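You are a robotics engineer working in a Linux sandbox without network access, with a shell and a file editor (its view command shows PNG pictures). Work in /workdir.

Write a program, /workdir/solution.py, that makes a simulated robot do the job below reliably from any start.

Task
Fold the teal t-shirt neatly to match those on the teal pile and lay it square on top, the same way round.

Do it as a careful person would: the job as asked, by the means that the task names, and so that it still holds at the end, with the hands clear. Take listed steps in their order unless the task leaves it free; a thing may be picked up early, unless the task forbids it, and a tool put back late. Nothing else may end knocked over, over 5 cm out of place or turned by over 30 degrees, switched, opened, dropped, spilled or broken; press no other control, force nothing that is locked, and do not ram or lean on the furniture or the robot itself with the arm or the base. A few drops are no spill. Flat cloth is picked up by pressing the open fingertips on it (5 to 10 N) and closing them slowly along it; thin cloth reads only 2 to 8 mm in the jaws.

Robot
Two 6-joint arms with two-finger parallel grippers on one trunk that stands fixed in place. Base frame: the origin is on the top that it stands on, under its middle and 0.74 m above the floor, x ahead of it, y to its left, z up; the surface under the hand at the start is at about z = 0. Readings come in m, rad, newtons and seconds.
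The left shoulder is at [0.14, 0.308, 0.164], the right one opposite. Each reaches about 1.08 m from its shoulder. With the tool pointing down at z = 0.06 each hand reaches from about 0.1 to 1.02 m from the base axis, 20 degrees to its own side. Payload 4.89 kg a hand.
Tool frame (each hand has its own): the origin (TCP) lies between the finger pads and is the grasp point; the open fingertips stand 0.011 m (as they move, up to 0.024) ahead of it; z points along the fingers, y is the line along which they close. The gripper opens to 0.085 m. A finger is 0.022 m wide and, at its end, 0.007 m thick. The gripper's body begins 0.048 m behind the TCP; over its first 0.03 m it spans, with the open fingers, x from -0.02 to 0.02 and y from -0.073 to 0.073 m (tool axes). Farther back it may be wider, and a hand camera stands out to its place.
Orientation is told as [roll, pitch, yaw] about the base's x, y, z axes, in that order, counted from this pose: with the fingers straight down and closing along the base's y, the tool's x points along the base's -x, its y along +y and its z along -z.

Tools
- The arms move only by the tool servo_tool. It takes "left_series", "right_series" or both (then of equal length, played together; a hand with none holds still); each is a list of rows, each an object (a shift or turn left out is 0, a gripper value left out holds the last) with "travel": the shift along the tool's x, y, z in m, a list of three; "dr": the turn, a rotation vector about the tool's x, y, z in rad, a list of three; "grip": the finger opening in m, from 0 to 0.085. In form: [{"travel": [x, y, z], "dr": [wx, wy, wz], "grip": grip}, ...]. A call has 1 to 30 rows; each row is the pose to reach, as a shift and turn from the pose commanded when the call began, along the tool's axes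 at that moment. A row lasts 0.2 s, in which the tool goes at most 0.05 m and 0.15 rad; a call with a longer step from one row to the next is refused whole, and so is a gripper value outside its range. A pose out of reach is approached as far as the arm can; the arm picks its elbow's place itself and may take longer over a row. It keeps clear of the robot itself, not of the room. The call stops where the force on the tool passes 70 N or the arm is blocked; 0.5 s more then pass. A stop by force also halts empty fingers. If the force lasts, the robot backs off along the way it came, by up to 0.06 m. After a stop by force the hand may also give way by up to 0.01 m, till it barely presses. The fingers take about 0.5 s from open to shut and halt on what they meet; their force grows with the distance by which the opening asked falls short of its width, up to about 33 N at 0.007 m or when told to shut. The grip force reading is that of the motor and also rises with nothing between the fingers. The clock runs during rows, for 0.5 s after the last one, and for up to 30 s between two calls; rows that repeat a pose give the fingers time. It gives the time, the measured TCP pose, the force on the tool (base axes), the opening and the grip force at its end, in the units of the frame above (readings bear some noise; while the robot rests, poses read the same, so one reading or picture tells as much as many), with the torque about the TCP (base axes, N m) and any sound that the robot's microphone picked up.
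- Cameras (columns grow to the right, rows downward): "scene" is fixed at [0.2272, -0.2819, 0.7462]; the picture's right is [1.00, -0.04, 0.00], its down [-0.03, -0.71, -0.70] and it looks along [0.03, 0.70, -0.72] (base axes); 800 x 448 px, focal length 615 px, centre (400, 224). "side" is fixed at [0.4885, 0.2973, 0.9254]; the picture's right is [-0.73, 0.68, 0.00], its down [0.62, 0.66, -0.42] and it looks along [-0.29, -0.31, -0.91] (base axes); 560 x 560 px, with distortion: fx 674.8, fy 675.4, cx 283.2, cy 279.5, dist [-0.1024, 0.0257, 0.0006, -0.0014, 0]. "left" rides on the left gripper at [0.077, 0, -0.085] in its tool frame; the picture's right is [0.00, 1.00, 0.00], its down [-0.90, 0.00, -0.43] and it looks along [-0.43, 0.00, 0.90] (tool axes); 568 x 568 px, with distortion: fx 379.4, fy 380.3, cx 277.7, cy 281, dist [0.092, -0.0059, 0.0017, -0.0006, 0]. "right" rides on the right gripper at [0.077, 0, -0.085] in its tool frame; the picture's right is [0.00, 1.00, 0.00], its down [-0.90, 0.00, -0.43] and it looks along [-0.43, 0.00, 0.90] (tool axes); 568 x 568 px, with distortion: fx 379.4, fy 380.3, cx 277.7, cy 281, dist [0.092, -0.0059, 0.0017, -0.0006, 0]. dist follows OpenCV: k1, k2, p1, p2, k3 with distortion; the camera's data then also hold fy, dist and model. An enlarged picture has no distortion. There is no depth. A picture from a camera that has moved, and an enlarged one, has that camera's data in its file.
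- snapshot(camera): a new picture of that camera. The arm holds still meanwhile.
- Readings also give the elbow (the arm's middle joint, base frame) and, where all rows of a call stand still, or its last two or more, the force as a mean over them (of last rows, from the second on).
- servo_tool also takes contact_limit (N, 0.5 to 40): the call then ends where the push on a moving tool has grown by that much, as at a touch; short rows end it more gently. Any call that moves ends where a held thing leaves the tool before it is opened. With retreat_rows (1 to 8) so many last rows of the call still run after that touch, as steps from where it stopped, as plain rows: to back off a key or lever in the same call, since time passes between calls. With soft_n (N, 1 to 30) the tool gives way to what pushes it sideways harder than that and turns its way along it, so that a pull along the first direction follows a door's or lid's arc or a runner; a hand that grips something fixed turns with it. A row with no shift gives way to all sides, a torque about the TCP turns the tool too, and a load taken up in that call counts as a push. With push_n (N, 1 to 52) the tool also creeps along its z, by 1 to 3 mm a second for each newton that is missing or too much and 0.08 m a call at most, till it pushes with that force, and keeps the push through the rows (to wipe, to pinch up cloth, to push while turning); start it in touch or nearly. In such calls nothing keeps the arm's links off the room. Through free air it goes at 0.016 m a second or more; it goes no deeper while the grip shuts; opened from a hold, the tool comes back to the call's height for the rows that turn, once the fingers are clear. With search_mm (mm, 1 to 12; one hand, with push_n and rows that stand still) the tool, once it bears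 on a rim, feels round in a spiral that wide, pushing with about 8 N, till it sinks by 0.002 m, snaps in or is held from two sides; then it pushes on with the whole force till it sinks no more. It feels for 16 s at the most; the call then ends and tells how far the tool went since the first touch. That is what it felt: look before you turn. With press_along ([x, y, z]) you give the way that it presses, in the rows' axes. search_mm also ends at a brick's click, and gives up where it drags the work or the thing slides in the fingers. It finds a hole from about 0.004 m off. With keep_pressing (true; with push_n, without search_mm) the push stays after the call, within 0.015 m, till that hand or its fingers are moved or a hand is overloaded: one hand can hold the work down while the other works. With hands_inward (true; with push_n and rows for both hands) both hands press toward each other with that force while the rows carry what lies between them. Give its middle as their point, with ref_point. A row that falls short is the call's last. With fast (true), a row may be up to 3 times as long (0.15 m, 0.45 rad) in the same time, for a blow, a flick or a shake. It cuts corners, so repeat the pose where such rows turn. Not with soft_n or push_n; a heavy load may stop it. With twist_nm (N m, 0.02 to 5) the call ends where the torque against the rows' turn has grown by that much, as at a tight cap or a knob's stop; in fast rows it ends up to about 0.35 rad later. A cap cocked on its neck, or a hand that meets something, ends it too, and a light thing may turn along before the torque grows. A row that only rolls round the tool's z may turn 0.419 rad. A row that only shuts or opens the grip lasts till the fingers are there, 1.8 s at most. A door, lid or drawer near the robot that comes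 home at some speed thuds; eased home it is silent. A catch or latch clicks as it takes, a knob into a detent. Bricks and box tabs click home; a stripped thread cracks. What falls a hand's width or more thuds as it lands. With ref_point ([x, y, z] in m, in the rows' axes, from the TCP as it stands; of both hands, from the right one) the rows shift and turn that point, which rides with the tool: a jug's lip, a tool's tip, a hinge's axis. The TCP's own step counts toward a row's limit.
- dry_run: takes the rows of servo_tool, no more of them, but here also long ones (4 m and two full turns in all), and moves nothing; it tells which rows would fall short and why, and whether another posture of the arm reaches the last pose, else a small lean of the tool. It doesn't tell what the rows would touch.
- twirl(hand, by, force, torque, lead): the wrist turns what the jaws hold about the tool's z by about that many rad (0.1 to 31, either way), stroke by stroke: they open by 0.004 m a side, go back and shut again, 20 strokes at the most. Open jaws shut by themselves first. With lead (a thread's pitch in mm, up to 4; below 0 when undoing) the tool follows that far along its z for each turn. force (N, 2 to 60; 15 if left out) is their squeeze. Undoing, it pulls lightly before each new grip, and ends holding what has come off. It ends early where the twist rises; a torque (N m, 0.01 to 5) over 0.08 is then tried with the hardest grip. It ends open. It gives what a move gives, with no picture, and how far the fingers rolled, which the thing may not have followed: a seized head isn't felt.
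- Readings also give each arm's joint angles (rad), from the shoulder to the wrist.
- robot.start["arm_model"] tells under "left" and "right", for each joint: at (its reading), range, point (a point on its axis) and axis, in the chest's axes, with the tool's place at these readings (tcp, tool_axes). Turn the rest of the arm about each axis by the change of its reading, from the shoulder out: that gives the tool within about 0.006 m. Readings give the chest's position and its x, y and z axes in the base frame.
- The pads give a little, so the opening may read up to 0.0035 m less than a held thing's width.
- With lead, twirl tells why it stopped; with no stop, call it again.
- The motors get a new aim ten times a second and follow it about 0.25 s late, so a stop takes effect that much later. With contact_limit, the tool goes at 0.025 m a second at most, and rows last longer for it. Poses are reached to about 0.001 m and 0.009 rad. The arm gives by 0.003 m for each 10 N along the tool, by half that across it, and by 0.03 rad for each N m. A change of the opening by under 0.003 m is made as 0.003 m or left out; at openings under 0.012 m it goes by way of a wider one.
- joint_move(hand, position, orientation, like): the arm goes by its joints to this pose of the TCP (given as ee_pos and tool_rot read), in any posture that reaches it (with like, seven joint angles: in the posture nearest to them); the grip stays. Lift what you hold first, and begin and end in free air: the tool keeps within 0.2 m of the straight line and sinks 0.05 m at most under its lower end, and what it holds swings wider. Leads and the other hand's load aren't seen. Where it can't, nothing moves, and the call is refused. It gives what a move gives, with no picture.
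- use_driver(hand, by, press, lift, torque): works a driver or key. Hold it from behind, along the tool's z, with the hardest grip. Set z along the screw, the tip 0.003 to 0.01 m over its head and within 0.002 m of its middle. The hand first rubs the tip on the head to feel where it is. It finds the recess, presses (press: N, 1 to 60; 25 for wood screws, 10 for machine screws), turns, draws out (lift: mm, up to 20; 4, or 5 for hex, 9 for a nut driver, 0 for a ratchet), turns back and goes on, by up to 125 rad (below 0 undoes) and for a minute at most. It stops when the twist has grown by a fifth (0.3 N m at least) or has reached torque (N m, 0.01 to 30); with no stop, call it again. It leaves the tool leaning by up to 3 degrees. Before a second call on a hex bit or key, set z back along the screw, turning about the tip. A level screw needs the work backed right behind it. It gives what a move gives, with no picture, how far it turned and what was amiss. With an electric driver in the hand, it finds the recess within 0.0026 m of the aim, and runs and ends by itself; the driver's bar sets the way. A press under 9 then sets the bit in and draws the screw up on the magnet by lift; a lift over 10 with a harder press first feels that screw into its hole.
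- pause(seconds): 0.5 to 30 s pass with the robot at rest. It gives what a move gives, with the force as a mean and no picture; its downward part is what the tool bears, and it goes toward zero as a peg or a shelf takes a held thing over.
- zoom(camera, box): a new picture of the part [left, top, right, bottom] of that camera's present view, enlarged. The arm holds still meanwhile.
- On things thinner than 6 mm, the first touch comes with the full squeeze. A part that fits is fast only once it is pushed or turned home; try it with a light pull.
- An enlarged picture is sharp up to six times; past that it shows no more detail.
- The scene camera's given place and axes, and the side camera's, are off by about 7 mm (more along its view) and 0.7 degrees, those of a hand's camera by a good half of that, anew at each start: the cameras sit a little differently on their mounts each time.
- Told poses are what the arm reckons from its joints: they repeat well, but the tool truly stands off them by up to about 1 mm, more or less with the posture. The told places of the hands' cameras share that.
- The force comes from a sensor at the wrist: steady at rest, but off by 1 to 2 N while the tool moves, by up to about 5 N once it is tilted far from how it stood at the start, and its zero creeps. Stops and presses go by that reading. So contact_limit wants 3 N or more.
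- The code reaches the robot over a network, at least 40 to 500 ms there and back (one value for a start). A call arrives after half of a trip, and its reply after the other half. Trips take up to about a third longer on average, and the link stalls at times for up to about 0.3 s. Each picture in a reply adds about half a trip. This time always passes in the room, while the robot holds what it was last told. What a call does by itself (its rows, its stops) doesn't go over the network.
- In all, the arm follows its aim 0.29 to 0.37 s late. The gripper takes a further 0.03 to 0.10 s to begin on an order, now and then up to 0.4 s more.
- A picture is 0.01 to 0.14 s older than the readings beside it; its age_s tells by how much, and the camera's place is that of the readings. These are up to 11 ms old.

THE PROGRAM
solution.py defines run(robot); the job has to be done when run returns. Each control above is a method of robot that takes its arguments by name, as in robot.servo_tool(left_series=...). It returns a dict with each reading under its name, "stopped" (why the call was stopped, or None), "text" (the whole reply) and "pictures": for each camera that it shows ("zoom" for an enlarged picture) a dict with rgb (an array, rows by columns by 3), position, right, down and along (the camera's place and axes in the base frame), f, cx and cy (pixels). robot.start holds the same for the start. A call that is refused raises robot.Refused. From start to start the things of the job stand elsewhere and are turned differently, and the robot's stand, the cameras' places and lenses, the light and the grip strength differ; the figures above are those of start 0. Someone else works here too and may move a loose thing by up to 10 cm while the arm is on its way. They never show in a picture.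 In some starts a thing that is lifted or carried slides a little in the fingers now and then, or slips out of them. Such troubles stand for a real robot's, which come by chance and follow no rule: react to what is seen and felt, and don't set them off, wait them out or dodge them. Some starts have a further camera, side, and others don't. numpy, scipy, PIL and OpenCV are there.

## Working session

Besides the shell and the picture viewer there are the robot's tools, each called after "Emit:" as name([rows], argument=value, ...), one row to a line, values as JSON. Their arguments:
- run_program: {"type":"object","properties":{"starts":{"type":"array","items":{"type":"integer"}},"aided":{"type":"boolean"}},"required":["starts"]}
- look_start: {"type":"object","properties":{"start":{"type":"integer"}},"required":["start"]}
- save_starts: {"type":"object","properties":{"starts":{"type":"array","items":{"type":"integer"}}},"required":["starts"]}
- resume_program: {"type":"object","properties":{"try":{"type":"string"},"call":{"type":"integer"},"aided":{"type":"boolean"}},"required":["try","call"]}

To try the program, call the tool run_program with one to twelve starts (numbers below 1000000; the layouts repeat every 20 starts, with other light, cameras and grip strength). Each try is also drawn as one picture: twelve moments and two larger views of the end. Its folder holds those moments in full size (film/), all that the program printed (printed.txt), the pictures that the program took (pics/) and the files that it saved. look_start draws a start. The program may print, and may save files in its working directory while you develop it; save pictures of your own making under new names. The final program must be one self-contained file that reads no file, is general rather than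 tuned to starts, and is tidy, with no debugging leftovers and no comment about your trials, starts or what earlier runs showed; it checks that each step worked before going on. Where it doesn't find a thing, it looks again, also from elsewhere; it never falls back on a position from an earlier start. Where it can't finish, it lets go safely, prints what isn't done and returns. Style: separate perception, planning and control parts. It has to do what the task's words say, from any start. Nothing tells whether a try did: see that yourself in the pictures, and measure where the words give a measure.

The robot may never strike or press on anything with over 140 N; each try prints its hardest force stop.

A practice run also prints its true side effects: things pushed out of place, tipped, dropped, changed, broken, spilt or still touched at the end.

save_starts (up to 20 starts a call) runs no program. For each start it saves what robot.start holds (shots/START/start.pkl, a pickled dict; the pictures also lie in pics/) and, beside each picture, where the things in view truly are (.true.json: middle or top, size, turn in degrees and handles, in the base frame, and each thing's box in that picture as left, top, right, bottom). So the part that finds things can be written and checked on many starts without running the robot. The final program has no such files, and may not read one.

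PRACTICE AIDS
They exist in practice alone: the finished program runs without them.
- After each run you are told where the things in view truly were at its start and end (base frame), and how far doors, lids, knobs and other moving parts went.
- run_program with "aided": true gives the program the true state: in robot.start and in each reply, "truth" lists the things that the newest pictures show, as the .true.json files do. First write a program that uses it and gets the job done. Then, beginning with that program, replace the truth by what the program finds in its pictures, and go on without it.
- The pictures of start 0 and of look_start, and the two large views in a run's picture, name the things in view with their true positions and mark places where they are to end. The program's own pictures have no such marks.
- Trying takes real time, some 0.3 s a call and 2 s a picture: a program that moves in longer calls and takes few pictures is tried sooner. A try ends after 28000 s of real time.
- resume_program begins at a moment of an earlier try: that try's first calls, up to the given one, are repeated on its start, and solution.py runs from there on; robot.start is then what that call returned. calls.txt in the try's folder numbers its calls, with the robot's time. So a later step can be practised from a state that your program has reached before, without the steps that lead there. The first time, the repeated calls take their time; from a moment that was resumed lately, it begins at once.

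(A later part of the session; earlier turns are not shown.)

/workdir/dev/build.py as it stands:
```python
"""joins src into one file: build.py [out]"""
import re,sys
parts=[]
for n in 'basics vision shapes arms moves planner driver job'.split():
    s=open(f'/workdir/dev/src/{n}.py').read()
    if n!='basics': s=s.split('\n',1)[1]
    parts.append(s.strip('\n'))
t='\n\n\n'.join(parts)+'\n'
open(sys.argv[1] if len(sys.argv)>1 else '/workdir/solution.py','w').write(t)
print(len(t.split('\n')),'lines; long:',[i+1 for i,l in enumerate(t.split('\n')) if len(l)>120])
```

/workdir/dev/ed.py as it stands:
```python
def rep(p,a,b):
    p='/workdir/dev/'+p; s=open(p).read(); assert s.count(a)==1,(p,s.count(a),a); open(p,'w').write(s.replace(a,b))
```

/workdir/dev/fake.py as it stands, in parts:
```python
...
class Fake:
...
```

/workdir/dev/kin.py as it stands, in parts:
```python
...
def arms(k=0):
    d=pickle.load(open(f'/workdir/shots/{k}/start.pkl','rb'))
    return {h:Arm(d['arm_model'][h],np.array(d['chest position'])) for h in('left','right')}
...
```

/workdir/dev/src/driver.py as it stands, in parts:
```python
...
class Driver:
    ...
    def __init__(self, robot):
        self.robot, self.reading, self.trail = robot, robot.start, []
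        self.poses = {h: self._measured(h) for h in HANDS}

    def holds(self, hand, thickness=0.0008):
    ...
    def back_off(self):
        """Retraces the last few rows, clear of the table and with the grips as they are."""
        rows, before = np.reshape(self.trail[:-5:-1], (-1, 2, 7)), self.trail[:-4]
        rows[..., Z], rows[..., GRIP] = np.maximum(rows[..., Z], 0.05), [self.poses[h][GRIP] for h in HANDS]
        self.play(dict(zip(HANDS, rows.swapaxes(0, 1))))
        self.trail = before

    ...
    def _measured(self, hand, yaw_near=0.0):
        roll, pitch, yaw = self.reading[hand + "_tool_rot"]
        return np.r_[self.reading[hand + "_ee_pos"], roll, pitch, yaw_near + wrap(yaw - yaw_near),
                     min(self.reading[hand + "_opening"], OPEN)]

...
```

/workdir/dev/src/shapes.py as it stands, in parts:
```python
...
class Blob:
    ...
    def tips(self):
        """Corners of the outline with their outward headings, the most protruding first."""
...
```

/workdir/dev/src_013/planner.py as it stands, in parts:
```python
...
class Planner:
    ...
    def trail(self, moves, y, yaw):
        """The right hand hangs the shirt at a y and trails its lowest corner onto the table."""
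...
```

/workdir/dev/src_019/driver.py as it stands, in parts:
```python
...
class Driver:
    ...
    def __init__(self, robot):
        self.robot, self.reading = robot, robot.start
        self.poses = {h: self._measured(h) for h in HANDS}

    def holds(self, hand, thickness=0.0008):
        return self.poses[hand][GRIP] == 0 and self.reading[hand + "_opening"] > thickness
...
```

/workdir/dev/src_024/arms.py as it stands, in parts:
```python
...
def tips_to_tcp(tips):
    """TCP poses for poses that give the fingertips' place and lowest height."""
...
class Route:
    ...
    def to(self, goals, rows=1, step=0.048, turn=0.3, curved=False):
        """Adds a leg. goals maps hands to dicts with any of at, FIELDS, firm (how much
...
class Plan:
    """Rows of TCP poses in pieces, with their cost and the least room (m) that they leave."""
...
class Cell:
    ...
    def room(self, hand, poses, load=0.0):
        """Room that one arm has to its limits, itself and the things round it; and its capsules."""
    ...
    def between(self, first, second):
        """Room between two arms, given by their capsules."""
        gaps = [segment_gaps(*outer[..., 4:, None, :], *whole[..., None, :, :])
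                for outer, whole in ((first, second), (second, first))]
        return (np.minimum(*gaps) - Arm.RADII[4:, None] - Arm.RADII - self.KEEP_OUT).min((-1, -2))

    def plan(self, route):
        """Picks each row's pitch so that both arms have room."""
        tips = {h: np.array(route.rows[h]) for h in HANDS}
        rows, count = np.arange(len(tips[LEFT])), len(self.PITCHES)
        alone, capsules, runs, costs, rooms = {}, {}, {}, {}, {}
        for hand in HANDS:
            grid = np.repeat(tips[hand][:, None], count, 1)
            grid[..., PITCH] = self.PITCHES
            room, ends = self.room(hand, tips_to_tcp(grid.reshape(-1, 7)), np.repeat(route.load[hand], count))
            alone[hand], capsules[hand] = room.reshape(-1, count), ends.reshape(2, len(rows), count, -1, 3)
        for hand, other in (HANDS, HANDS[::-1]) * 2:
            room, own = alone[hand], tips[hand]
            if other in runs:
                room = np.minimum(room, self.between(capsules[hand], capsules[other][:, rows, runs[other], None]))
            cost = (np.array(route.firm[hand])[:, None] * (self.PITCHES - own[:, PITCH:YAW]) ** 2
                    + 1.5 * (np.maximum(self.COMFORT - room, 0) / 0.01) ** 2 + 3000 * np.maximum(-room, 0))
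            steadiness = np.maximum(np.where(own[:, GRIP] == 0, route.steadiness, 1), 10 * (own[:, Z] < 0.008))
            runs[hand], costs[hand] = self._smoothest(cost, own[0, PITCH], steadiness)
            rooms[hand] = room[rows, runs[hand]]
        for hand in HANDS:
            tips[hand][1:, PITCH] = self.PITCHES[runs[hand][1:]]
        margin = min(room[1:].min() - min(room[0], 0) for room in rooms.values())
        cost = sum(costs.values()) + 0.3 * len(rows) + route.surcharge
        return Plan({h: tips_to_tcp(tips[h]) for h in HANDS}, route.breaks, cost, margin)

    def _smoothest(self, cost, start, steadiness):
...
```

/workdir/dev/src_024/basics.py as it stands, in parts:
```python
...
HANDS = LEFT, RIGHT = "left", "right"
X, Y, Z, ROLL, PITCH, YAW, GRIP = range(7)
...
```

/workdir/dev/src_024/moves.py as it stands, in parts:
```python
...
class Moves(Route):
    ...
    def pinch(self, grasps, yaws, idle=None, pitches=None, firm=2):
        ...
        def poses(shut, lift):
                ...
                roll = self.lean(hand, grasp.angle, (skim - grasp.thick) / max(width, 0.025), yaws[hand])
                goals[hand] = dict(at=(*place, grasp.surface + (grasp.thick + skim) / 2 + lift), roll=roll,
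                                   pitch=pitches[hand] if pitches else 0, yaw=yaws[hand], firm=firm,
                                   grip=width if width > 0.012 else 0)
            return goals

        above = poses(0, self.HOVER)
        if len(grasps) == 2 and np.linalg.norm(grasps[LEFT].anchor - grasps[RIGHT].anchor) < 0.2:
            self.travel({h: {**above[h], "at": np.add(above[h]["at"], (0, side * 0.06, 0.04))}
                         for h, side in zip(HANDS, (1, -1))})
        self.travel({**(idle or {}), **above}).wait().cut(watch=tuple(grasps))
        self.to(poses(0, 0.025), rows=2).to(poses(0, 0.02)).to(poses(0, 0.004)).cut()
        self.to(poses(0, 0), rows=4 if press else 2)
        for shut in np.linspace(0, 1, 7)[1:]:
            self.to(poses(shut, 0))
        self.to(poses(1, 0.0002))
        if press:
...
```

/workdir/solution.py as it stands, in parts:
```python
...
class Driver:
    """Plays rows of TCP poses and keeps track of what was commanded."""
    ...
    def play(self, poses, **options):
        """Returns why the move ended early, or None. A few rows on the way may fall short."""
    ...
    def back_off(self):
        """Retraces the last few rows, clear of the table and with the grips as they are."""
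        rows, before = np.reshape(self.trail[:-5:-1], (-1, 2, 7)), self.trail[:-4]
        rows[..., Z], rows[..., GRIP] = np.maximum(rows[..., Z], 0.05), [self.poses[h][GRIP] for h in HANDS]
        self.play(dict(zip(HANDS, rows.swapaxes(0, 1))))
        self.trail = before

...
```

```bash
cd /workdir/dev; python - <<'EOF'
from ed import rep
rep('src/arms.py','''            cost = (np.array(route.firm[hand])[:, None] * (self.PITCHES - own[:, PITCH:YAW]) ** 2
                    + 1.5 * (np.maximum(self.COMFORT - room, 0) / 0.01) ** 2 + 3000 * np.maximum(-room, 0))
''','''            cost = np.array(route.firm[hand])[:, None] * (self.PITCHES - own[:, PITCH:YAW]) ** 2 + self._crowding(room)
''')
rep('src/arms.py','''        margin = min(room[1:].min() - min(room[0], 0) for room in rooms.values())
        cost = sum(costs.values()) + 0.3 * len(rows) + route.surcharge
        return Plan({h: tips_to_tcp(tips[h]) for h in HANDS}, route.breaks, cost, margin)
''','''        poses = {h: tips_to_tcp(tips[h]) for h in HANDS}
        at_rows, on_the_way = np.minimum(*rooms.values()), self._on_the_way(poses)
        dips = self._crowding(on_the_way) - self._crowding(np.minimum(at_rows[:-1], at_rows[1:]))
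        margin = min(on_the_way.min() - min(at_rows[0], 0), *(r[1:].min() - min(r[0], 0) for r in rooms.values()))
        cost = sum(costs.values()) + 4 * np.maximum(dips, 0).sum() + 0.3 * len(rows) + route.surcharge
        return Plan(poses, route.breaks, cost, margin)

    def _crowding(self, room):
        """The cost of having little room."""
        return 1.5 * (np.maximum(self.COMFORT - room, 0) / 0.01) ** 2 + 3000 * np.maximum(-room, 0)

    def _on_the_way(self, poses, samples=5):
        """The least room that the arms have between each row and the next."""
        rooms, ends = zip(*(self.room(h, np.vstack(np.linspace(poses[h][:-1], poses[h][1:], samples + 2)[1:-1]))
                            for h in HANDS))
        return np.min([*rooms, self.between(*ends)], axis=0).reshape(samples, -1).min(0)
''')
rep('src/moves.py','(0, side * 0.06, 0.04)','(0, side * 0.09, 0.04)')
rep('src/driver.py','''        self.robot, self.reading, self.trail = robot, robot.start, []
        self.poses = {h: self._measured(h) for h in HANDS}
''','''        self.robot, self.reading = robot, robot.start
        self.poses = {h: self._measured(h) for h in HANDS}
        self.trail = [np.array([self.poses[h] for h in HANDS])]
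''')
rep('src/driver.py','''        """Retraces the last few rows, clear of the table and with the grips as they are."""
        rows, before = np.reshape(self.trail[:-5:-1], (-1, 2, 7)), self.trail[:-4]
''','''        """Retraces a few rows, clear of the table and with the grips as they are.
        The hands lag behind their rows, so it begins before the row that they are nearest to."""
        misses = np.array(self.trail[:-7:-1])[..., :3] - [self.poses[h][:3] for h in HANDS]
        passed = self.trail[:max(len(self.trail) - 1 - np.linalg.norm(misses, axis=2).sum(1).argmin(), 1)]
        rows, before = np.array(passed[:-4:-1]), passed[:-2] or passed[:1]
''')
EOF
sed -n 1,50p src/driver.py; awk 'length>120' src/*.py; cd /tmp; python /workdir/dev/replan.py /workdir/runs/024_start4015 079 078
```

```text
from planner import *
# ======================================================================================================
# Control: the arms
# ======================================================================================================


class Driver:
    """Plays rows of TCP poses and keeps track of what was commanded."""

    def __init__(self, robot):
        self.robot, self.reading = robot, robot.start
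        self.poses = {h: self._measured(h) for h in HANDS}
        self.trail = [np.array([self.poses[h] for h in HANDS])]

    def holds(self, hand, thickness=0.0008):
        return self.poses[hand][GRIP] == 0 and self.reading[hand + "_opening"] > thickness

    def strained(self):
        """Whether cloth between the hands pulls hard on both."""
        return all(self.holds(h) and np.hypot(*self.reading[h + "_contact_force"][:2]) > 15 for h in HANDS)

    def play(self, poses, **options):
        """Returns why the move ended early, or None. A few rows on the way may fall short."""
        goals, shortfalls = np.stack([poses[h] for h in HANDS], 1), 0
        while len(goals):
            rows, owners = self._steps(goals, 1.0 if options else 3.0)
            count = int(np.ceil(len(rows) / np.ceil(len(rows) / 30)))
            stopped, short = self._call(dict(zip(HANDS, rows[:count].swapaxes(0, 1))), options)
            self.trail += list(rows[:short - 1 if short else count])
            if stopped:
                return stopped
            goals = goals[owners[short - 1] + 1:] if short else goals[owners[count]:] if count < len(rows) else ()
            shortfalls += bool(short)
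            if short and (shortfalls > 3 or not len(goals)) and self._miss(rows[short - 1]) > 0.015:
                return "a hand fell short"
        return None

    def back_off(self):
        """Retraces a few rows, clear of the table and with the grips as they are.
        The hands lag behind their rows, so it begins before the row that they are nearest to."""
        misses = np.array(self.trail[:-7:-1])[..., :3] - [self.poses[h][:3] for h in HANDS]
        passed = self.trail[:max(len(self.trail) - 1 - np.linalg.norm(misses, axis=2).sum(1).argmin(), 1)]
        rows, before = np.array(passed[:-4:-1]), passed[:-2] or passed[:1]
        rows[..., Z], rows[..., GRIP] = np.maximum(rows[..., Z], 0.05), [self.poses[h][GRIP] for h in HANDS]
        self.play(dict(zip(HANDS, rows.swapaxes(0, 1))))
        self.trail = before

    def pull_taut(self):
        """Moves the left hand away from the right one till the cloth pulls; returns their distance."""
        poses = {h: np.repeat(self.poses[h][None], 24, 0) for h in HANDS}
{'left': array([ 0.569,  0.001,  0.409, -0.   ,  0.198, -0.   ,  0.085]), 'right': array([ 0.237, -0.182,  0.411, -0.002,  0.206,  0.349,  0.085])}
can_follow (0, (0.4, 0.45), 1, 0.4) 62.86303854623712 0.014345089033965495
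(0, (0.4, 0.45), 1, 0.4) 62.86303854623712 0.014345089033965495
      why left 8-66/67 [ 0.22 -0.09  0.09 -0.45 -0.4  -1.21  0.  ] room 0.029 slack 0.59 wall 0.375 pile 0.029(9) between 0.020 (10,10)
      why right 8-66/67 [ 0.11 -0.31  0.26 -0.4  -0.2  -1.21  0.  ] room 0.015 slack 0.27 wall 0.498 pile 0.203(9) between 0.021 (10,10)
left
[[ 0.569  0.001  0.409 -0.     0.2   -0.     0.085]
 [ 0.569  0.001  0.409 -0.     0.2   -0.     0.085]
 [ 0.568  0.001  0.409 -0.     0.1   -0.     0.085]
 [ 0.567  0.001  0.408 -0.     0.    -0.     0.085]
 [ 0.521  0.003  0.329  0.032 -0.1   -0.002  0.081]
 [ 0.473  0.005  0.25   0.063 -0.2   -0.004  0.078]
 [ 0.424  0.009  0.17   0.095 -0.3   -0.006  0.074]
 [ 0.423  0.009  0.171  0.095 -0.4   -0.006  0.074]
 [ 0.423 -0.081  0.131  0.095 -0.4   -0.006  0.074]
 [ 0.423 -0.081  0.131  0.095 -0.4   -0.006  0.074]]
right
[[ 0.334 -0.172  0.351  0.022  0.2    0.26   0.082]
 [ 0.423 -0.17   0.29   0.046  0.1    0.172  0.08 ]
 [ 0.508 -0.171  0.23   0.07   0.1    0.083  0.077]
 [ 0.589 -0.172  0.168  0.095  0.    -0.006  0.074]
 [ 0.589 -0.172  0.168  0.095  0.    -0.006  0.074]
 [ 0.589 -0.172  0.168  0.095  0.    -0.006  0.074]
 [ 0.589 -0.172  0.168  0.095  0.    -0.006  0.074]
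 [ 0.589 -0.082  0.128  0.095  0.    -0.006  0.074]
 [ 0.589 -0.082  0.128  0.095  0.    -0.006  0.074]
 [ 0.589 -0.082  0.128  0.095  0.    -0.006  0.074]]
```

```bash
cd /workdir/dev; mkdir -p /tmp/old; for k in $(seq 0 19); do cp /tmp/f_start$k/log.txt /tmp/old/$k.txt; done; time (seq 0 19 | OMP_NUM_THREADS=1 xargs -P2 -n1 python fake.py sweep >/dev/null); for k in $(seq 0 19); do echo "== $k $(grep -E 'END|ABORT|Error|SETBACK' /tmp/f_start$k/log.txt | cut -c1-80 | tr '\n' ' ')"; grep SW /tmp/f_start$k/log.txt | awk '$10<0.016 || $12<0.008'; diff <(grep '  plan' /tmp/old/$k.txt | awk '{print $2,$7,$8,$9}') <(grep '  plan' /tmp/f_start$k/log.txt | awk '{print $2,$7,$8,$9}') | grep '^[<>]' | grep -v 'look' | cut -c1-110; done
```

```text
== 0 END stage 4 t 140.8 setbacks 0 
> choose () cpu 0.7
> choose () cpu 0.8
< choose () cpu 1.0
< choose () cpu 1.1
< choose () cpu 2.3
< choose () cpu 3.2
> choose () cpu 1.9
> choose () cpu 3.0
< choose () cpu 11.5
> choose () cpu 12.2
< choose () cpu 14.3
> choose () cpu 14.6
< choose () cpu 22.5
> choose () cpu 23.9
< choose ('left',0,1) cpu 35.8
< choose ('left',0,1) cpu 37.4
< choose () cpu 37.6
< choose () cpu 37.8
> choose ('right',1,1) cpu 37.8
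> choose ('right',1,1) cpu 39.6
> choose () cpu 39.9
> choose () cpu 40.2
== 1 END stage 4 t 144.4 setbacks 0 
  SW lay_on_pile rows b 0.013 a 0.019  swept b 0.013 a 0.019 at 45.0 14.0 cost 55
> choose () cpu 0.7
> choose () cpu 0.8
< choose () cpu 1.1
< choose () cpu 1.2
< choose () cpu 2.5
< choose () cpu 3.4
> choose () cpu 2.0
> choose () cpu 3.0
< choose () cpu 11.8
> choose () cpu 12.3
< choose () cpu 14.6
> choose () cpu 14.7
< choose () cpu 22.8
> choose () cpu 23.9
< choose ('right',0,1) cpu 36.1
< choose ('left',0,1) cpu 37.8
< choose () cpu 38.0
< choose () cpu 38.2
> choose ('right',0,1) cpu 37.8
> choose ('left',0,1) cpu 39.8
> choose () cpu 40.2
> choose () cpu 40.4
== 2 END stage 4 t 141.2 setbacks 0 
< choose () cpu 0.7
> choose () cpu 1.0
< choose () cpu 8.4
> choose () cpu 8.9
< choose () cpu 11.1
> choose () cpu 11.9
< choose () cpu 19.2
> choose () cpu 20.4
< choose ('right',1,1) cpu 32.2
< choose ('right',1,1) cpu 32.7
< choose () cpu 32.9
< choose () cpu 33.1
> choose ('right',1,1) cpu 35.2
> choose ('right',1,1) cpu 35.7
> choose () cpu 35.9
> choose () cpu 36.1
== 3 END stage 4 t 153.4 setbacks 0 
  SW fold_hem rows b 0.010 a 0.008  swept b 0.010 a 0.008 at 17.0 25.0 cost 170
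< choose () cpu 2.2
< choose () cpu 3.2
> choose () cpu 2.1
> choose () cpu 3.1
< choose () cpu 12.6
> choose () cpu 13.4
< choose () cpu 15.2
> choose () cpu 16.4
< choose () cpu 22.9
> choose () cpu 24.7
< choose ('left',0,1) cpu 35.9
< choose ('left',0,1) cpu 37.5
< choose () cpu 37.8
< choose () cpu 38.0
> choose ('left',0,1) cpu 39.3
> choose ('left',0,1) cpu 40.7
> choose () cpu 41.0
> choose () cpu 41.3
== 4 END stage 4 t 140.8 setbacks 0 
< choose () cpu 0.9
< choose () cpu 1.8
< choose () cpu 2.7
> choose () cpu 1.0
> choose () cpu 2.0
> choose () cpu 2.8
< choose () cpu 8.2
> choose () cpu 8.5
< choose () cpu 11.0
> choose () cpu 11.5
< choose () cpu 19.1
> choose () cpu 20.1
< choose ('left',0,1) cpu 33.2
< choose ('left',0,1) cpu 34.0
< choose () cpu 34.2
< choose () cpu 34.4
> choose ('right',1,1) cpu 34.6
> choose ('right',1,1) cpu 36.4
> choose () cpu 36.6
> choose () cpu 36.9
== 5 END stage 4 t 155.2 setbacks 0 
  SW look rows b 0.233 a 0.019  swept b 0.233 a -0.009 at 3.0 0.0 cost 3
  SW lay_on_pile rows b 0.013 a 0.027  swept b 0.013 a 0.027 at 45.0 61.0 cost 82
< choose () cpu 2.9
> choose () cpu 2.8
< choose () cpu 12.9
> choose () cpu 13.6
< choose () cpu 15.1
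> choose () cpu 16.1
< choose () cpu 23.9
> choose () cpu 25.1
< choose ('right',0,1) cpu 37.1
< choose ('left',0,1) cpu 39.0
< choose () cpu 39.3
< choose () cpu 39.5
> choose ('right',0,1) cpu 39.9
> choose ('left',0,1) cpu 41.5
> choose () cpu 41.8
> choose () cpu 42.1
== 6 END stage 4 t 141.2 setbacks 0 
  SW lay_on_pile rows b 0.028 a 0.003  swept b 0.028 a 0.003 at 6.2 32.0 cost 37
< choose () cpu 0.6
< choose () cpu 0.7
< choose () cpu 1.9
< choose () cpu 2.8
> choose () cpu 0.9
> choose () cpu 1.1
> choose () cpu 2.3
> choose () cpu 3.4
< choose () cpu 11.9
> choose () cpu 12.2
< choose () cpu 14.3
> choose () cpu 14.9
< choose () cpu 22.2
> choose () cpu 24.1
< choose ('right',1,1) cpu 35.2
< choose ('right',1,1) cpu 35.7
< choose () cpu 36.0
< choose () cpu 36.2
> choose ('right',1,1) cpu 37.8
> choose ('right',1,1) cpu 38.3
> choose () cpu 38.5
> choose () cpu 38.8
== 7 END stage 4 t 143.2 setbacks 0 
> choose () cpu 0.6
< choose () cpu 1.0
< choose () cpu 2.1
< choose () cpu 2.9
> choose () cpu 2.0
> choose () cpu 2.8
< choose () cpu 8.7
> choose () cpu 8.4
< choose () cpu 10.9
> choose () cpu 11.5
< choose () cpu 12.0
> choose () cpu 13.0
< choose ('right',0,1) cpu 25.2
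< choose ('left',0,1) cpu 26.9
< choose () cpu 27.1
< choose () cpu 27.3
> choose ('right',0,1) cpu 27.1
> choose ('left',0,1) cpu 28.7
> choose () cpu 29.1
> choose () cpu 29.3
== 8 END stage 4 t 143.6 setbacks 0 
  SW pat rows b 0.019 a 0.016  swept b 0.015 a 0.016 at 0.5 15.0 cost 50
< choose () cpu 0.7
< choose () cpu 1.8
< choose () cpu 2.9
> choose () cpu 1.1
> choose () cpu 2.2
> choose () cpu 3.1
< choose () cpu 11.4
> choose () cpu 11.8
< choose () cpu 13.9
> choose () cpu 14.4
< choose () cpu 22.4
> choose () cpu 23.1
< choose ('left',0,1) cpu 36.2
< choose ('left',0,1) cpu 37.7
< choose () cpu 37.9
< choose () cpu 38.1
> choose ('left',0,1) cpu 38.3
> choose ('left',0,1) cpu 40.2
> choose () cpu 40.6
> choose () cpu 40.9
== 9 END stage 4 t 142.4 setbacks 0 
< choose () cpu 2.3
< choose () cpu 3.3
> choose () cpu 2.1
> choose () cpu 3.0
< choose () cpu 8.9
> choose () cpu 8.7
< choose () cpu 11.3
> choose () cpu 11.2
< choose () cpu 12.6
> choose () cpu 12.5
< choose ('left',1,1) cpu 26.6
< choose ('left',1,1) cpu 28.2
< choose () cpu 28.5
< choose () cpu 28.7
> choose ('left',1,1) cpu 27.4
> choose ('left',1,1) cpu 28.9
> choose () cpu 29.2
> choose () cpu 29.4
== 10 END stage 4 t 143.6 setbacks 0 
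  SW fold_hem rows b 0.007 a 0.009  swept b 0.007 a 0.009 at 6.8 21.0 cost 208
< choose () cpu 0.7
< choose () cpu 1.9
< choose () cpu 2.8
> choose () cpu 1.0
> choose () cpu 2.3
> choose () cpu 3.3
< choose () cpu 11.7
> choose () cpu 12.6
< choose () cpu 14.4
> choose () cpu 15.7
< choose () cpu 22.6
> choose () cpu 24.3
< choose ('right',0,1) cpu 36.0
< choose ('right',0,1) cpu 37.2
< choose () cpu 37.5
< choose () cpu 37.7
> choose ('right',0,1) cpu 39.2
> choose ('right',0,1) cpu 41.0
> choose () cpu 41.4
> choose () cpu 41.6
== 11 END stage 4 t 143.4 setbacks 0 
> choose () cpu 0.7
< choose () cpu 1.0
< choose () cpu 2.2
< choose () cpu 3.3
> choose () cpu 1.9
> choose () cpu 2.9
< choose () cpu 11.7
> choose () cpu 12.3
< choose () cpu 14.4
> choose () cpu 14.8
< choose () cpu 22.4
> choose () cpu 23.9
< choose ('left',0,1) cpu 36.0
< choose ('left',0,1) cpu 37.6
< choose () cpu 37.8
< choose () cpu 38.0
> choose ('left',0,1) cpu 38.3
> choose ('left',0,1) cpu 40.1
> choose () cpu 40.4
> choose () cpu 40.7
== 12 END stage 4 t 144.2 setbacks 0 
< choose () cpu 2.2
< choose () cpu 3.3
> choose () cpu 1.9
> choose () cpu 2.9
< choose () cpu 12.2
> choose () cpu 11.8
< choose () cpu 14.5
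> choose () cpu 14.7
< choose () cpu 23.0
> choose () cpu 23.7
< choose ('right',0,1) cpu 36.3
< choose ('right',1,1) cpu 38.1
< choose () cpu 38.3
< choose () cpu 38.6
> choose ('right',0,1) cpu 38.6
> choose ('right',1,1) cpu 40.5
> choose () cpu 40.7
> choose () cpu 41.0
== 13 END stage 4 t 142.6 setbacks 0 
< choose () cpu 0.7
< choose () cpu 2.2
< choose () cpu 3.2
> choose () cpu 1.1
> choose () cpu 2.3
> choose () cpu 3.3
< choose () cpu 11.7
> choose () cpu 12.6
< choose () cpu 14.3
> choose () cpu 15.5
< choose () cpu 22.2
> choose () cpu 24.2
< choose ('right',0,1) cpu 36.0
< choose ('right',1,1) cpu 37.6
< choose () cpu 37.8
< choose () cpu 38.1
> choose ('right',0,1) cpu 39.0
> choose ('right',1,1) cpu 40.5
> choose () cpu 40.7
> choose () cpu 41.0
== 14 END stage 4 t 144.0 setbacks 0 
> choose () cpu 0.7
< choose () cpu 1.0
< choose () cpu 2.4
< choose () cpu 3.2
> choose () cpu 2.0
> choose () cpu 3.0
< choose () cpu 8.7
> choose () cpu 9.0
< choose () cpu 11.1
> choose () cpu 11.8
< choose () cpu 12.5
> choose () cpu 13.2
< choose ('left',0,1) cpu 26.6
< choose ('left',0,1) cpu 28.1
< choose () cpu 28.5
< choose () cpu 28.7
> choose ('left',0,1) cpu 27.5
> choose ('left',0,1) cpu 29.2
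> choose () cpu 29.6
> choose () cpu 29.8
== 15 END stage 4 t 145.6 setbacks 0 
  SW pat rows b 0.013 a 0.016  swept b 0.013 a 0.016 at 43.0 10.0 cost 59
< choose () cpu 0.7
< choose () cpu 1.8
< choose () cpu 2.1
< choose () cpu 3.0
> choose () cpu 1.1
> choose () cpu 2.3
> choose () cpu 2.5
> choose () cpu 3.3
< choose () cpu 8.6
> choose () cpu 9.1
< choose () cpu 11.4
> choose () cpu 11.7
< choose () cpu 12.8
> choose () cpu 12.9
< choose ('left',0,1) cpu 26.0
< choose ('right',1,0) cpu 27.8
< choose () cpu 28.1
< choose () cpu 28.4
> choose ('left',0,1) cpu 27.7
> choose ('right',1,0) cpu 29.5
> choose () cpu 29.8
> choose () cpu 30.1
== 16 END stage 4 t 143.2 setbacks 0 
  SW fold_hem rows b 0.010 a 0.009  swept b 0.010 a 0.009 at 20.0 22.0 cost 184
  SW lay_on_pile rows b 0.014 a 0.018  swept b 0.014 a 0.018 at 45.0 14.0 cost 57
< choose () cpu 0.9
< choose () cpu 2.0
< choose () cpu 2.9
> choose () cpu 1.1
> choose () cpu 2.3
> choose () cpu 3.4
< choose () cpu 12.0
> choose () cpu 12.4
< choose () cpu 14.6
> choose () cpu 15.3
< choose () cpu 22.6
> choose () cpu 24.3
< choose ('right',0,1) cpu 35.5
< choose ('left',0,1) cpu 37.0
< choose () cpu 37.2
< choose () cpu 37.5
> choose ('right',0,1) cpu 39.3
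> choose ('left',0,1) cpu 40.8
> choose () cpu 41.1
> choose () cpu 41.3
== 17 END stage 4 t 141.4 setbacks 0 
> choose () cpu 0.7
< choose () cpu 0.9
< choose () cpu 8.6
> choose () cpu 9.4
< choose () cpu 11.3
> choose () cpu 12.3
< choose () cpu 19.3
> choose () cpu 21.4
< choose ('right',1,1) cpu 32.1
< choose ('right',1,1) cpu 32.6
< choose () cpu 32.9
< choose () cpu 33.1
> choose ('right',1,1) cpu 36.1
> choose ('right',1,1) cpu 36.7
> choose () cpu 37.0
> choose () cpu 37.2
== 18 END stage 4 t 142.4 setbacks 0 
< choose () cpu 0.9
< choose () cpu 1.9
< choose () cpu 2.8
> choose () cpu 1.0
> choose () cpu 2.2
> choose () cpu 3.2
< choose () cpu 8.1
> choose () cpu 9.3
< choose () cpu 10.4
> choose () cpu 12.0
< choose () cpu 11.7
> choose () cpu 13.3
< choose ('right',0,1) cpu 13.9
< choose () cpu 15.8
< choose () cpu 16.0
> choose ('right',0,1) cpu 17.1
> choose () cpu 17.4
> choose () cpu 17.6
== 19 END stage 4 t 141.0 setbacks 0 
< choose () cpu 0.7
< choose () cpu 0.9
< choose () cpu 1.8
< choose () cpu 2.7
> choose () cpu 1.0
> choose () cpu 1.1
> choose () cpu 2.4
> choose () cpu 3.5
< choose () cpu 8.0
> choose () cpu 9.3
< choose () cpu 10.8
> choose () cpu 11.7
< choose () cpu 18.9
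> choose () cpu 20.9
< choose ('left',0,1) cpu 20.9
< choose ('left',0,1) cpu 22.7
< choose () cpu 22.9
< choose () cpu 23.1
> choose ('left',0,1) cpu 23.4
> choose ('left',0,1) cpu 25.2
> choose () cpu 25.6
> choose () cpu 25.8
real	6m19.630s
user	11m54.491s
sys	0m10.756s
```

```bash
cd /workdir; python dev/build.py; cp solution.py dev/solution_025.py; rm -rf dev/src_025; cp -r dev/src dev/src_025; wc -l solution.py; cd /tmp; python - <<'EOF'
import sys; sys.path[:0]=['/workdir','/workdir/dev']
import solution as S, fake, numpy as np
np.set_printoptions(precision=3,suppress=True)
f=fake.Fake(15); d=S.Driver(f)
d.back_off(); print(len(d.trail))
P={h:np.array([d.poses[h]+np.r_[0.03*i,np.zeros(6)] for i in range(1,7)]) for h in S.HANDS}
x0=d.poses['left'][0]
d.play(P); print(len(d.trail),[round(r[0,0]-x0,3) for r in d.trail])
for h in S.HANDS:
    d.poses[h][0]-=0.08; f.p[h][0]-=0.08
calls=[]; pl=d.play; d.play=lambda p,**k:(calls.append(p['left'][:,0]-x0),pl(p,**k))[1]
print('at',d.poses['left'][0]-x0); d.back_off(); print(calls,[round(r[0,0]-x0,3) for r in d.trail])
EOF
```

```text
1621 lines; long: []
1620 solution.py
1
7 [np.float64(0.0), np.float64(0.03), np.float64(0.06), np.float64(0.09), np.float64(0.12), np.float64(0.15), np.float64(0.18)]
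at 0.10000000000000003
[array([0.06, 0.03, 0.  ])] [np.float64(0.0)]
```

Emit:
run_program(starts=[4115,4108,4117,4106,4100,4109,4113,4114,4118,4119,4110,4135], aided=false)

```text
start 4115: the program ran to its end; ended at 187 s after 87 calls; force stops 0; side effects: none; picture: runs/025_start4115/film.png
truly, at the start (base frame, m): teal t-shirt middle [0.361, 0.245, 0.026], its own corners (two of the hem, then the upper outer ends) [[0.312, 0.211, 0.006], [0.328, 0.263, 0.002], [0.378, 0.214, 0.001], [0.33, 0.388, 0.007]], the middle of its top edge [0.393, 0.291, 0.002], 20% lying open
truly, at the end (base frame, m): teal t-shirt middle [0.181, -0.203, 0.053], its own corners (two of the hem, then the upper outer ends) [[0.257, -0.096, 0.052], [0.309, -0.196, 0.048], [0.153, -0.17, 0.055], [0.226, -0.224, 0.046]], the middle of its top edge [0.285, -0.16, 0.051], 27% lying open
The shirt lies folded on the pile.

start 4108: the program ran to its end; ended at 182 s after 88 calls; force stops 0; side effects: none; picture: runs/025_start4108/film.png
truly, at the start (base frame, m): teal t-shirt middle [0.292, 0.252, 0.026], its own corners (two of the hem, then the upper outer ends) [[0.25, 0.211, 0.006], [0.257, 0.264, 0.002], [0.314, 0.225, 0.001], [0.238, 0.388, 0.007]], the middle of its top edge [0.316, 0.303, 0.002], 21% lying open; folded teal t-shirt middle [0.222, -0.179, 0.031], turned -100.0 degrees; folded teal t-shirt middle [0.23, -0.195, 0.01], turned -102.0 degrees
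truly, at the end (base frame, m): teal t-shirt middle [0.205, -0.182, 0.055], its own corners (two of the hem, then the upper outer ends) [[0.302, -0.133, 0.046], [0.314, -0.24, 0.046], [0.225, -0.133, 0.062], [0.233, -0.23, 0.048]], the middle of its top edge [0.32, -0.201, 0.048], 26% lying open
The shirt lies folded on the pile.

start 4117: the program ran to its end; ended at 184 s after 87 calls; force stops 0; side effects: none; picture: runs/025_start4117/film.png
truly, at the start (base frame, m): teal t-shirt middle [0.294, 0.248, 0.026], its own corners (two of the hem, then the upper outer ends) [[0.236, 0.235, 0.006], [0.27, 0.277, 0.002], [0.298, 0.214, 0.001], [0.318, 0.392, 0.007]], the middle of its top edge [0.34, 0.279, 0.002], 21% lying open; folded teal t-shirt middle [0.22, -0.141, 0.031], turned -107.0 degrees; folded teal t-shirt middle [0.227, -0.152, 0.01], turned -109.0 degrees
truly, at the end (base frame, m): teal t-shirt middle [0.21, -0.136, 0.052], its own corners (two of the hem, then the upper outer ends) [[0.327, -0.111, 0.052], [0.297, -0.218, 0.05], [0.225, -0.087, 0.056], [0.24, -0.185, 0.047]], the middle of its top edge [0.319, -0.179, 0.049], 28% lying open
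The shirt lies folded on the pile.

start 4106: the program ran to its end; ended at 195 s after 85 calls; force stops 0; side effects: none; picture: runs/025_start4106/film.png
truly, at the start (base frame, m): teal t-shirt middle [0.351, 0.257, 0.026], its own corners (two of the hem, then the upper outer ends) [[0.309, 0.215, 0.006], [0.316, 0.269, 0.002], [0.373, 0.23, 0.001], [0.296, 0.392, 0.007]], the middle of its top edge [0.374, 0.308, 0.002], 20% lying open; folded teal t-shirt middle [0.297, -0.156, 0.031], turned -64.0 degrees; folded teal t-shirt middle [0.309, -0.158, 0.01], turned -66.0 degrees
truly, at the end (base frame, m): teal t-shirt middle [0.293, -0.161, 0.052], its own corners (two of the hem, then the upper outer ends) [[0.364, -0.054, 0.052], [0.403, -0.132, 0.048], [0.271, -0.124, 0.059], [0.342, -0.164, 0.047]], the middle of its top edge [0.388, -0.106, 0.05], 28% lying open
The shirt lies folded on the pile.

start 4100: the program ran to its end; ended at 185 s after 95 calls; force stops 0; side effects: none; picture: runs/025_start4100/film.png
truly, at the start (base frame, m): teal t-shirt middle [0.268, 0.213, 0.026], its own corners (two of the hem, then the upper outer ends) [[0.223, 0.173, 0.006], [0.233, 0.226, 0.002], [0.288, 0.184, 0.001], [0.22, 0.351, 0.007]], the middle of its top edge [0.294, 0.262, 0.002], 20% lying open; folded teal t-shirt middle [0.231, -0.193, 0.031], turned -65.0 degrees; folded teal t-shirt middle [0.244, -0.195, 0.01], turned -68.0 degrees
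truly, at the end (base frame, m): teal t-shirt middle [0.221, -0.202, 0.052], its own corners (two of the hem, then the upper outer ends) [[0.287, -0.108, 0.05], [0.341, -0.188, 0.054], [0.205, -0.157, 0.057], [0.266, -0.235, 0.049]], the middle of its top edge [0.32, -0.151, 0.048], 27% lying open
The shirt lies folded on the pile.

start 4109: the program ran to its end; ended at 452 s after 168 calls; force stops 0; side effects: none; picture: runs/025_start4109/film.png
truly, at the start (base frame, m): teal t-shirt middle [0.271, 0.184, 0.026], its own corners (two of the hem, then the upper outer ends) [[0.213, 0.169, 0.006], [0.245, 0.212, 0.002], [0.276, 0.15, 0.001], [0.289, 0.329, 0.007]], the middle of its top edge [0.315, 0.217, 0.002], 20% lying open
truly, at the end (base frame, m): teal t-shirt middle [0.313, -0.347, 0.053], its own corners (two of the hem, then the upper outer ends) [[0.426, -0.341, 0.051], [0.387, -0.43, 0.047], [0.334, -0.301, 0.066], [0.336, -0.401, 0.046]], the middle of its top edge [0.413, -0.402, 0.049], 27% lying open
Letting go and looking again: the left hand has no hold of the shirt
Letting go and looking again: the collar and a sleeve do not lie open
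Letting go and looking again: the collar and a sleeve do not lie open
The shirt lies folded on the pile.

start 4113: the program ran to its end; ended at 200 s after 90 calls; force stops 0; side effects: none; picture: runs/025_start4113/film.png
truly, at the start (base frame, m): teal t-shirt middle [0.238, 0.17, 0.026], its own corners (two of the hem, then the upper outer ends) [[0.186, 0.141, 0.006], [0.208, 0.19, 0.002], [0.252, 0.137, 0.001], [0.223, 0.315, 0.007]], the middle of its top edge [0.275, 0.212, 0.002], 20% lying open; folded teal t-shirt middle [0.281, -0.236, 0.031], turned -66.0 degrees; folded teal t-shirt middle [0.294, -0.238, 0.01], turned -69.0 degrees
truly, at the end (base frame, m): teal t-shirt middle [0.269, -0.244, 0.053], its own corners (two of the hem, then the upper outer ends) [[0.34, -0.15, 0.057], [0.378, -0.225, 0.047], [0.247, -0.201, 0.06], [0.309, -0.279, 0.049]], the middle of its top edge [0.372, -0.196, 0.046], 27% lying open
The shirt lies folded on the pile.

start 4114: the program ran to its end; ended at 198 s after 88 calls; force stops 0; side effects: none; picture: runs/025_start4114/film.png
truly, at the start (base frame, m): teal t-shirt middle [0.278, 0.147, 0.026], its own corners (two of the hem, then the upper outer ends) [[0.223, 0.123, 0.006], [0.249, 0.171, 0.002], [0.288, 0.114, 0.001], [0.274, 0.293, 0.007]], the middle of its top edge [0.317, 0.186, 0.002], 20% lying open; folded teal t-shirt middle [0.304, -0.284, 0.031], turned -109.0 degrees
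truly, at the end (base frame, m): teal t-shirt middle [0.291, -0.283, 0.053], its own corners (two of the hem, then the upper outer ends) [[0.425, -0.249, 0.054], [0.369, -0.34, 0.047], [0.304, -0.238, 0.054], [0.286, -0.323, 0.048]], the middle of its top edge [0.4, -0.308, 0.045], 26% lying open
The shirt lies folded on the pile.

start 4118: the program ran to its end; ended at 170 s after 84 calls; force stops 0; side effects: none; picture: runs/025_start4118/film.png
truly, at the start (base frame, m): teal t-shirt middle [0.268, 0.044, 0.026], its own corners (two of the hem, then the upper outer ends) [[0.212, 0.023, 0.006], [0.241, 0.069, 0.002], [0.277, 0.01, 0.001], [0.273, 0.19, 0.007]], the middle of its top edge [0.31, 0.08, 0.002], 20% lying open; folded teal t-shirt middle [0.422, -0.403, 0.031], turned -62.0 degrees; folded teal t-shirt middle [0.435, -0.405, 0.01], turned -65.0 degrees
truly, at the end (base frame, m): teal t-shirt middle [0.412, -0.409, 0.051], its own corners (two of the hem, then the upper outer ends) [[0.488, -0.308, 0.063], [0.533, -0.391, 0.05], [0.384, -0.365, 0.055], [0.461, -0.44, 0.049]], the middle of its top edge [0.513, -0.363, 0.051], 29% lying open
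The shirt lies folded on the pile.

start 4119: the program ran to its end; ended at 185 s after 91 calls; force stops 0; side effects: none; picture: runs/025_start4119/film.png
truly, at the start (base frame, m): teal t-shirt middle [0.365, 0.271, 0.026], its own corners (two of the hem, then the upper outer ends) [[0.306, 0.27, 0.006], [0.348, 0.304, 0.002], [0.362, 0.236, 0.001], [0.418, 0.407, 0.007]], the middle of its top edge [0.417, 0.291, 0.002], 20% lying open; folded teal t-shirt middle [0.267, -0.168, 0.031], turned -83.0 degrees; folded teal t-shirt middle [0.281, -0.17, 0.01], turned -86.0 degrees
truly, at the end (base frame, m): teal t-shirt middle [0.256, -0.166, 0.053], its own corners (two of the hem, then the upper outer ends) [[0.364, -0.105, 0.052], [0.365, -0.197, 0.047], [0.255, -0.138, 0.051], [0.281, -0.201, 0.047]], the middle of its top edge [0.366, -0.161, 0.056], 27% lying open
The shirt lies folded on the pile.

start 4110: the program ran to its end; ended at 219 s after 96 calls; force stops 0; side effects: none; picture: runs/025_start4110/film.png
truly, at the start (base frame, m): teal t-shirt middle [0.27, 0.218, 0.026], its own corners (two of the hem, then the upper outer ends) [[0.218, 0.188, 0.006], [0.238, 0.238, 0.002], [0.284, 0.186, 0.001], [0.249, 0.362, 0.007]], the middle of its top edge [0.304, 0.261, 0.002], 20% lying open; folded teal t-shirt middle [0.216, -0.146, 0.031], turned -84.0 degrees; folded teal t-shirt middle [0.23, -0.149, 0.01], turned -87.0 degrees
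truly, at the end (base frame, m): teal t-shirt middle [0.204, -0.142, 0.052], its own corners (two of the hem, then the upper outer ends) [[0.316, -0.094, 0.051], [0.32, -0.181, 0.047], [0.195, -0.091, 0.055], [0.237, -0.183, 0.046]], the middle of its top edge [0.315, -0.136, 0.047], 27% lying open
The shirt lies folded on the pile.

start 4135: the program ran to its end; ended at 191 s after 87 calls; force stops 0; side effects: none; picture: runs/025_start4135/film.png
truly, at the start (base frame, m): teal t-shirt middle [0.361, 0.245, 0.026], its own corners (two of the hem, then the upper outer ends) [[0.312, 0.211, 0.006], [0.328, 0.263, 0.002], [0.378, 0.214, 0.001], [0.33, 0.388, 0.007]], the middle of its top edge [0.393, 0.291, 0.002], 20% lying open
truly, at the end (base frame, m): teal t-shirt middle [0.179, -0.2, 0.053], its own corners (two of the hem, then the upper outer ends) [[0.263, -0.102, 0.052], [0.289, -0.22, 0.049], [0.147, -0.174, 0.054], [0.224, -0.22, 0.046]], the middle of its top edge [0.286, -0.166, 0.056], 26% lying open
The shirt lies folded on the pile.
```

```bash
cd /workdir; python dev/evalrun.py 4 runs/025_start41*; cat runs/025_start4109/calls.txt | awk '{printf "%s:%s:%s ", $1,$2,substr($4,1,3)}'; ls runs/025_start4109/pics | grep png | tr '\n' ' '
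```

```text
025_start4100 size [213 233] out L,collar,R,fold [-5 -9  3 -2] turn 2 fill 0.92 
025_start4106 size [217 234] out L,collar,R,fold [-5 -3  6 -7] turn 1 fill 0.92 
025_start4108 size [214 232] out L,collar,R,fold [-10 -10   9  -2] turn 1 fill 0.92 
025_start4109 size [215 229] out L,collar,R,fold [ -1  -4   1 -11] turn 0 fill 0.92 
025_start4110 size [214 236] out L,collar,R,fold [ 1 -6 -2 -2] turn -2 fill 0.87 
025_start4113 size [214 230] out L,collar,R,fold [ -4 -10   4  -4] turn -1 fill 0.93 
025_start4114 size [221 229] out L,collar,R,fold [-5 -7 11 -7] turn -2 fill 0.86 
025_start4115 size [217 227] out L,collar,R,fold [ -1  -2   3 -15] turn 2 fill 0.87 
025_start4117 size [214 239] out L,collar,R,fold [ 2 -6 -3  1] turn -1 fill 0.92 
025_start4118 size [211 235] out L,collar,R,fold [-4 -5  1 -4] turn 0 fill 0.91 
025_start4119 size [221 233] out L,collar,R,fold [ 4 -4  2 -6] turn -4 fill 0.87 
025_start4135 size [214 231] out L,collar,R,fold [ -1   0   0 -13] turn -2 fill 0.83 
1:2.3:ser 2:2.8:sna 3:3.4:sna 4:5.7:ser 5:6.2:sna 6:6.8:sna 7:8.9:ser 8:9.4:sna 9:10.0:sna 10:14.1:ser 11:14.5:sna 12:15.4:sna 13:18.1:ser 14:18.6:sna 15:26.6:ser 16:27.1:sna 17:29.1:ser 18:32.3:ser 19:39.5:ser 20:39.9:sna 21:43.2:ser 22:45.0:ser 23:48.3:ser 24:51.5:ser 25:56.7:ser 26:63.7:ser 27:64.2:sna 28:66.9:ser 29:67.4:sna 30:69.4:ser 31:72.6:ser 32:74.4:ser 33:79.0:ser 34:84.4:ser 35:86.8:ser 36:89.8:ser 37:90.2:sna 38:90.9:sna 39:96.3:ser 40:96.7:sna 41:97.3:sna 42:99.4:ser 43:104.5:ser 44:107.6:ser 45:110.8:ser 46:111.2:sna 47:112.0:sna 48:119.0:ser 49:119.4:sna 50:122.0:ser 51:125.2:ser 52:126.7:ser 53:132.8:ser 54:133.3:sna 55:139.8:ser 56:140.3:sna 57:147.0:ser 58:147.4:sna 59:149.9:ser 60:151.7:ser 61:154.9:ser 62:157.9:ser 63:162.8:ser 64:169.8:ser 65:170.2:sna 66:172.9:ser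 67:175.2:ser 68:175.6:sna 69:176.4:sna 70:185.7:ser 71:186.1:sna 72:188.2:ser 73:191.4:ser 74:192.8:ser 75:199.5:ser 76:199.9:sna 77:206.8:ser 78:207.2:sna 79:213.9:ser 80:214.3:sna 81:217.0:ser 82:218.8:ser 83:222.0:ser 84:225.1:ser 85:228.7:ser 86:235.8:ser 87:236.3:sna 88:239.0:ser 89:241.3:ser 90:241.7:sna 91:242.5:sna 92:245.6:ser 93:246.0:sna 94:253.0:ser 95:253.4:sna 96:255.5:ser 97:258.7:ser 98:265.0:ser 99:265.4:sna 100:273.1:ser 101:273.6:sna 102:280.3:ser 103:280.8:sna 104:284.2:ser 105:286.0:ser 106:289.2:ser 107:293.0:ser 108:299.2:ser 109:306.4:ser 110:306.9:sna 111:309.7:ser 112:310.1:sna 113:312.1:ser 114:315.3:ser 115:317.1:ser 116:321.7:ser 117:327.1:ser 118:329.5:ser 119:332.4:ser 120:332.8:sna 121:333.6:sna 122:336.3:dry 123:336.7:dry 124:338.9:ser 125:339.4:sna 126:340.0:sna 127:342.0:ser 128:347.0:ser 129:349.4:ser 130:352.0:ser 131:352.4:sna 132:353.2:sna 133:363.3:ser 134:363.8:sna 135:364.4:sna 136:366.4:ser 137:369.7:ser 138:373.6:ser 139:376.1:ser 140:379.1:ser 141:379.5:sna 142:380.3:sna 143:393.9:ser 144:394.3:sna 145:394.9:sna 146:397.0:ser 147:400.2:ser 148:403.2:ser 149:407.2:ser 150:410.2:ser 151:412.7:ser 152:414.6:dry 153:415.0:dry 154:418.5:ser 155:421.5:ser 156:424.3:ser 157:427.1:ser 158:430.1:ser 159:431.9:dry 160:432.3:dry 161:434.1:ser 162:437.1:ser 163:439.9:ser 164:442.8:ser 165:445.8:ser 166:448.2:ser 167:448.7:sna 168:451.5:ser 000_left.png 000_right.png 000_scene.png 000_side.png 002_left.png 003_right.png 006_left.png 007_right.png 009_left.png 010_right.png 013_right.png 014_left.png 016_left.png 019_right.png 025_left.png 036_right.png 038_right.png 050_right.png 051_left.png 054_left.png 055_right.png 062_right.png 063_left.png 066_right.png 072_left.png 075_left.png 077_left.png 087_right.png 090_right.png 091_left.png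 094_right.png 100_left.png 102_left.png 105_left.png 113_right.png 117_right.png 118_left.png 120_left.png 122_right.png 127_left.png 130_left.png 132_left.png 141_right.png 143_right.png 152_right.png 153_left.png 157_left.png 158_right.png 164_right.png 165_left.png 167_left.png 168_right.png 175_right.png 176_left.png 179_left.png 180_right.png 204_right.png 
```

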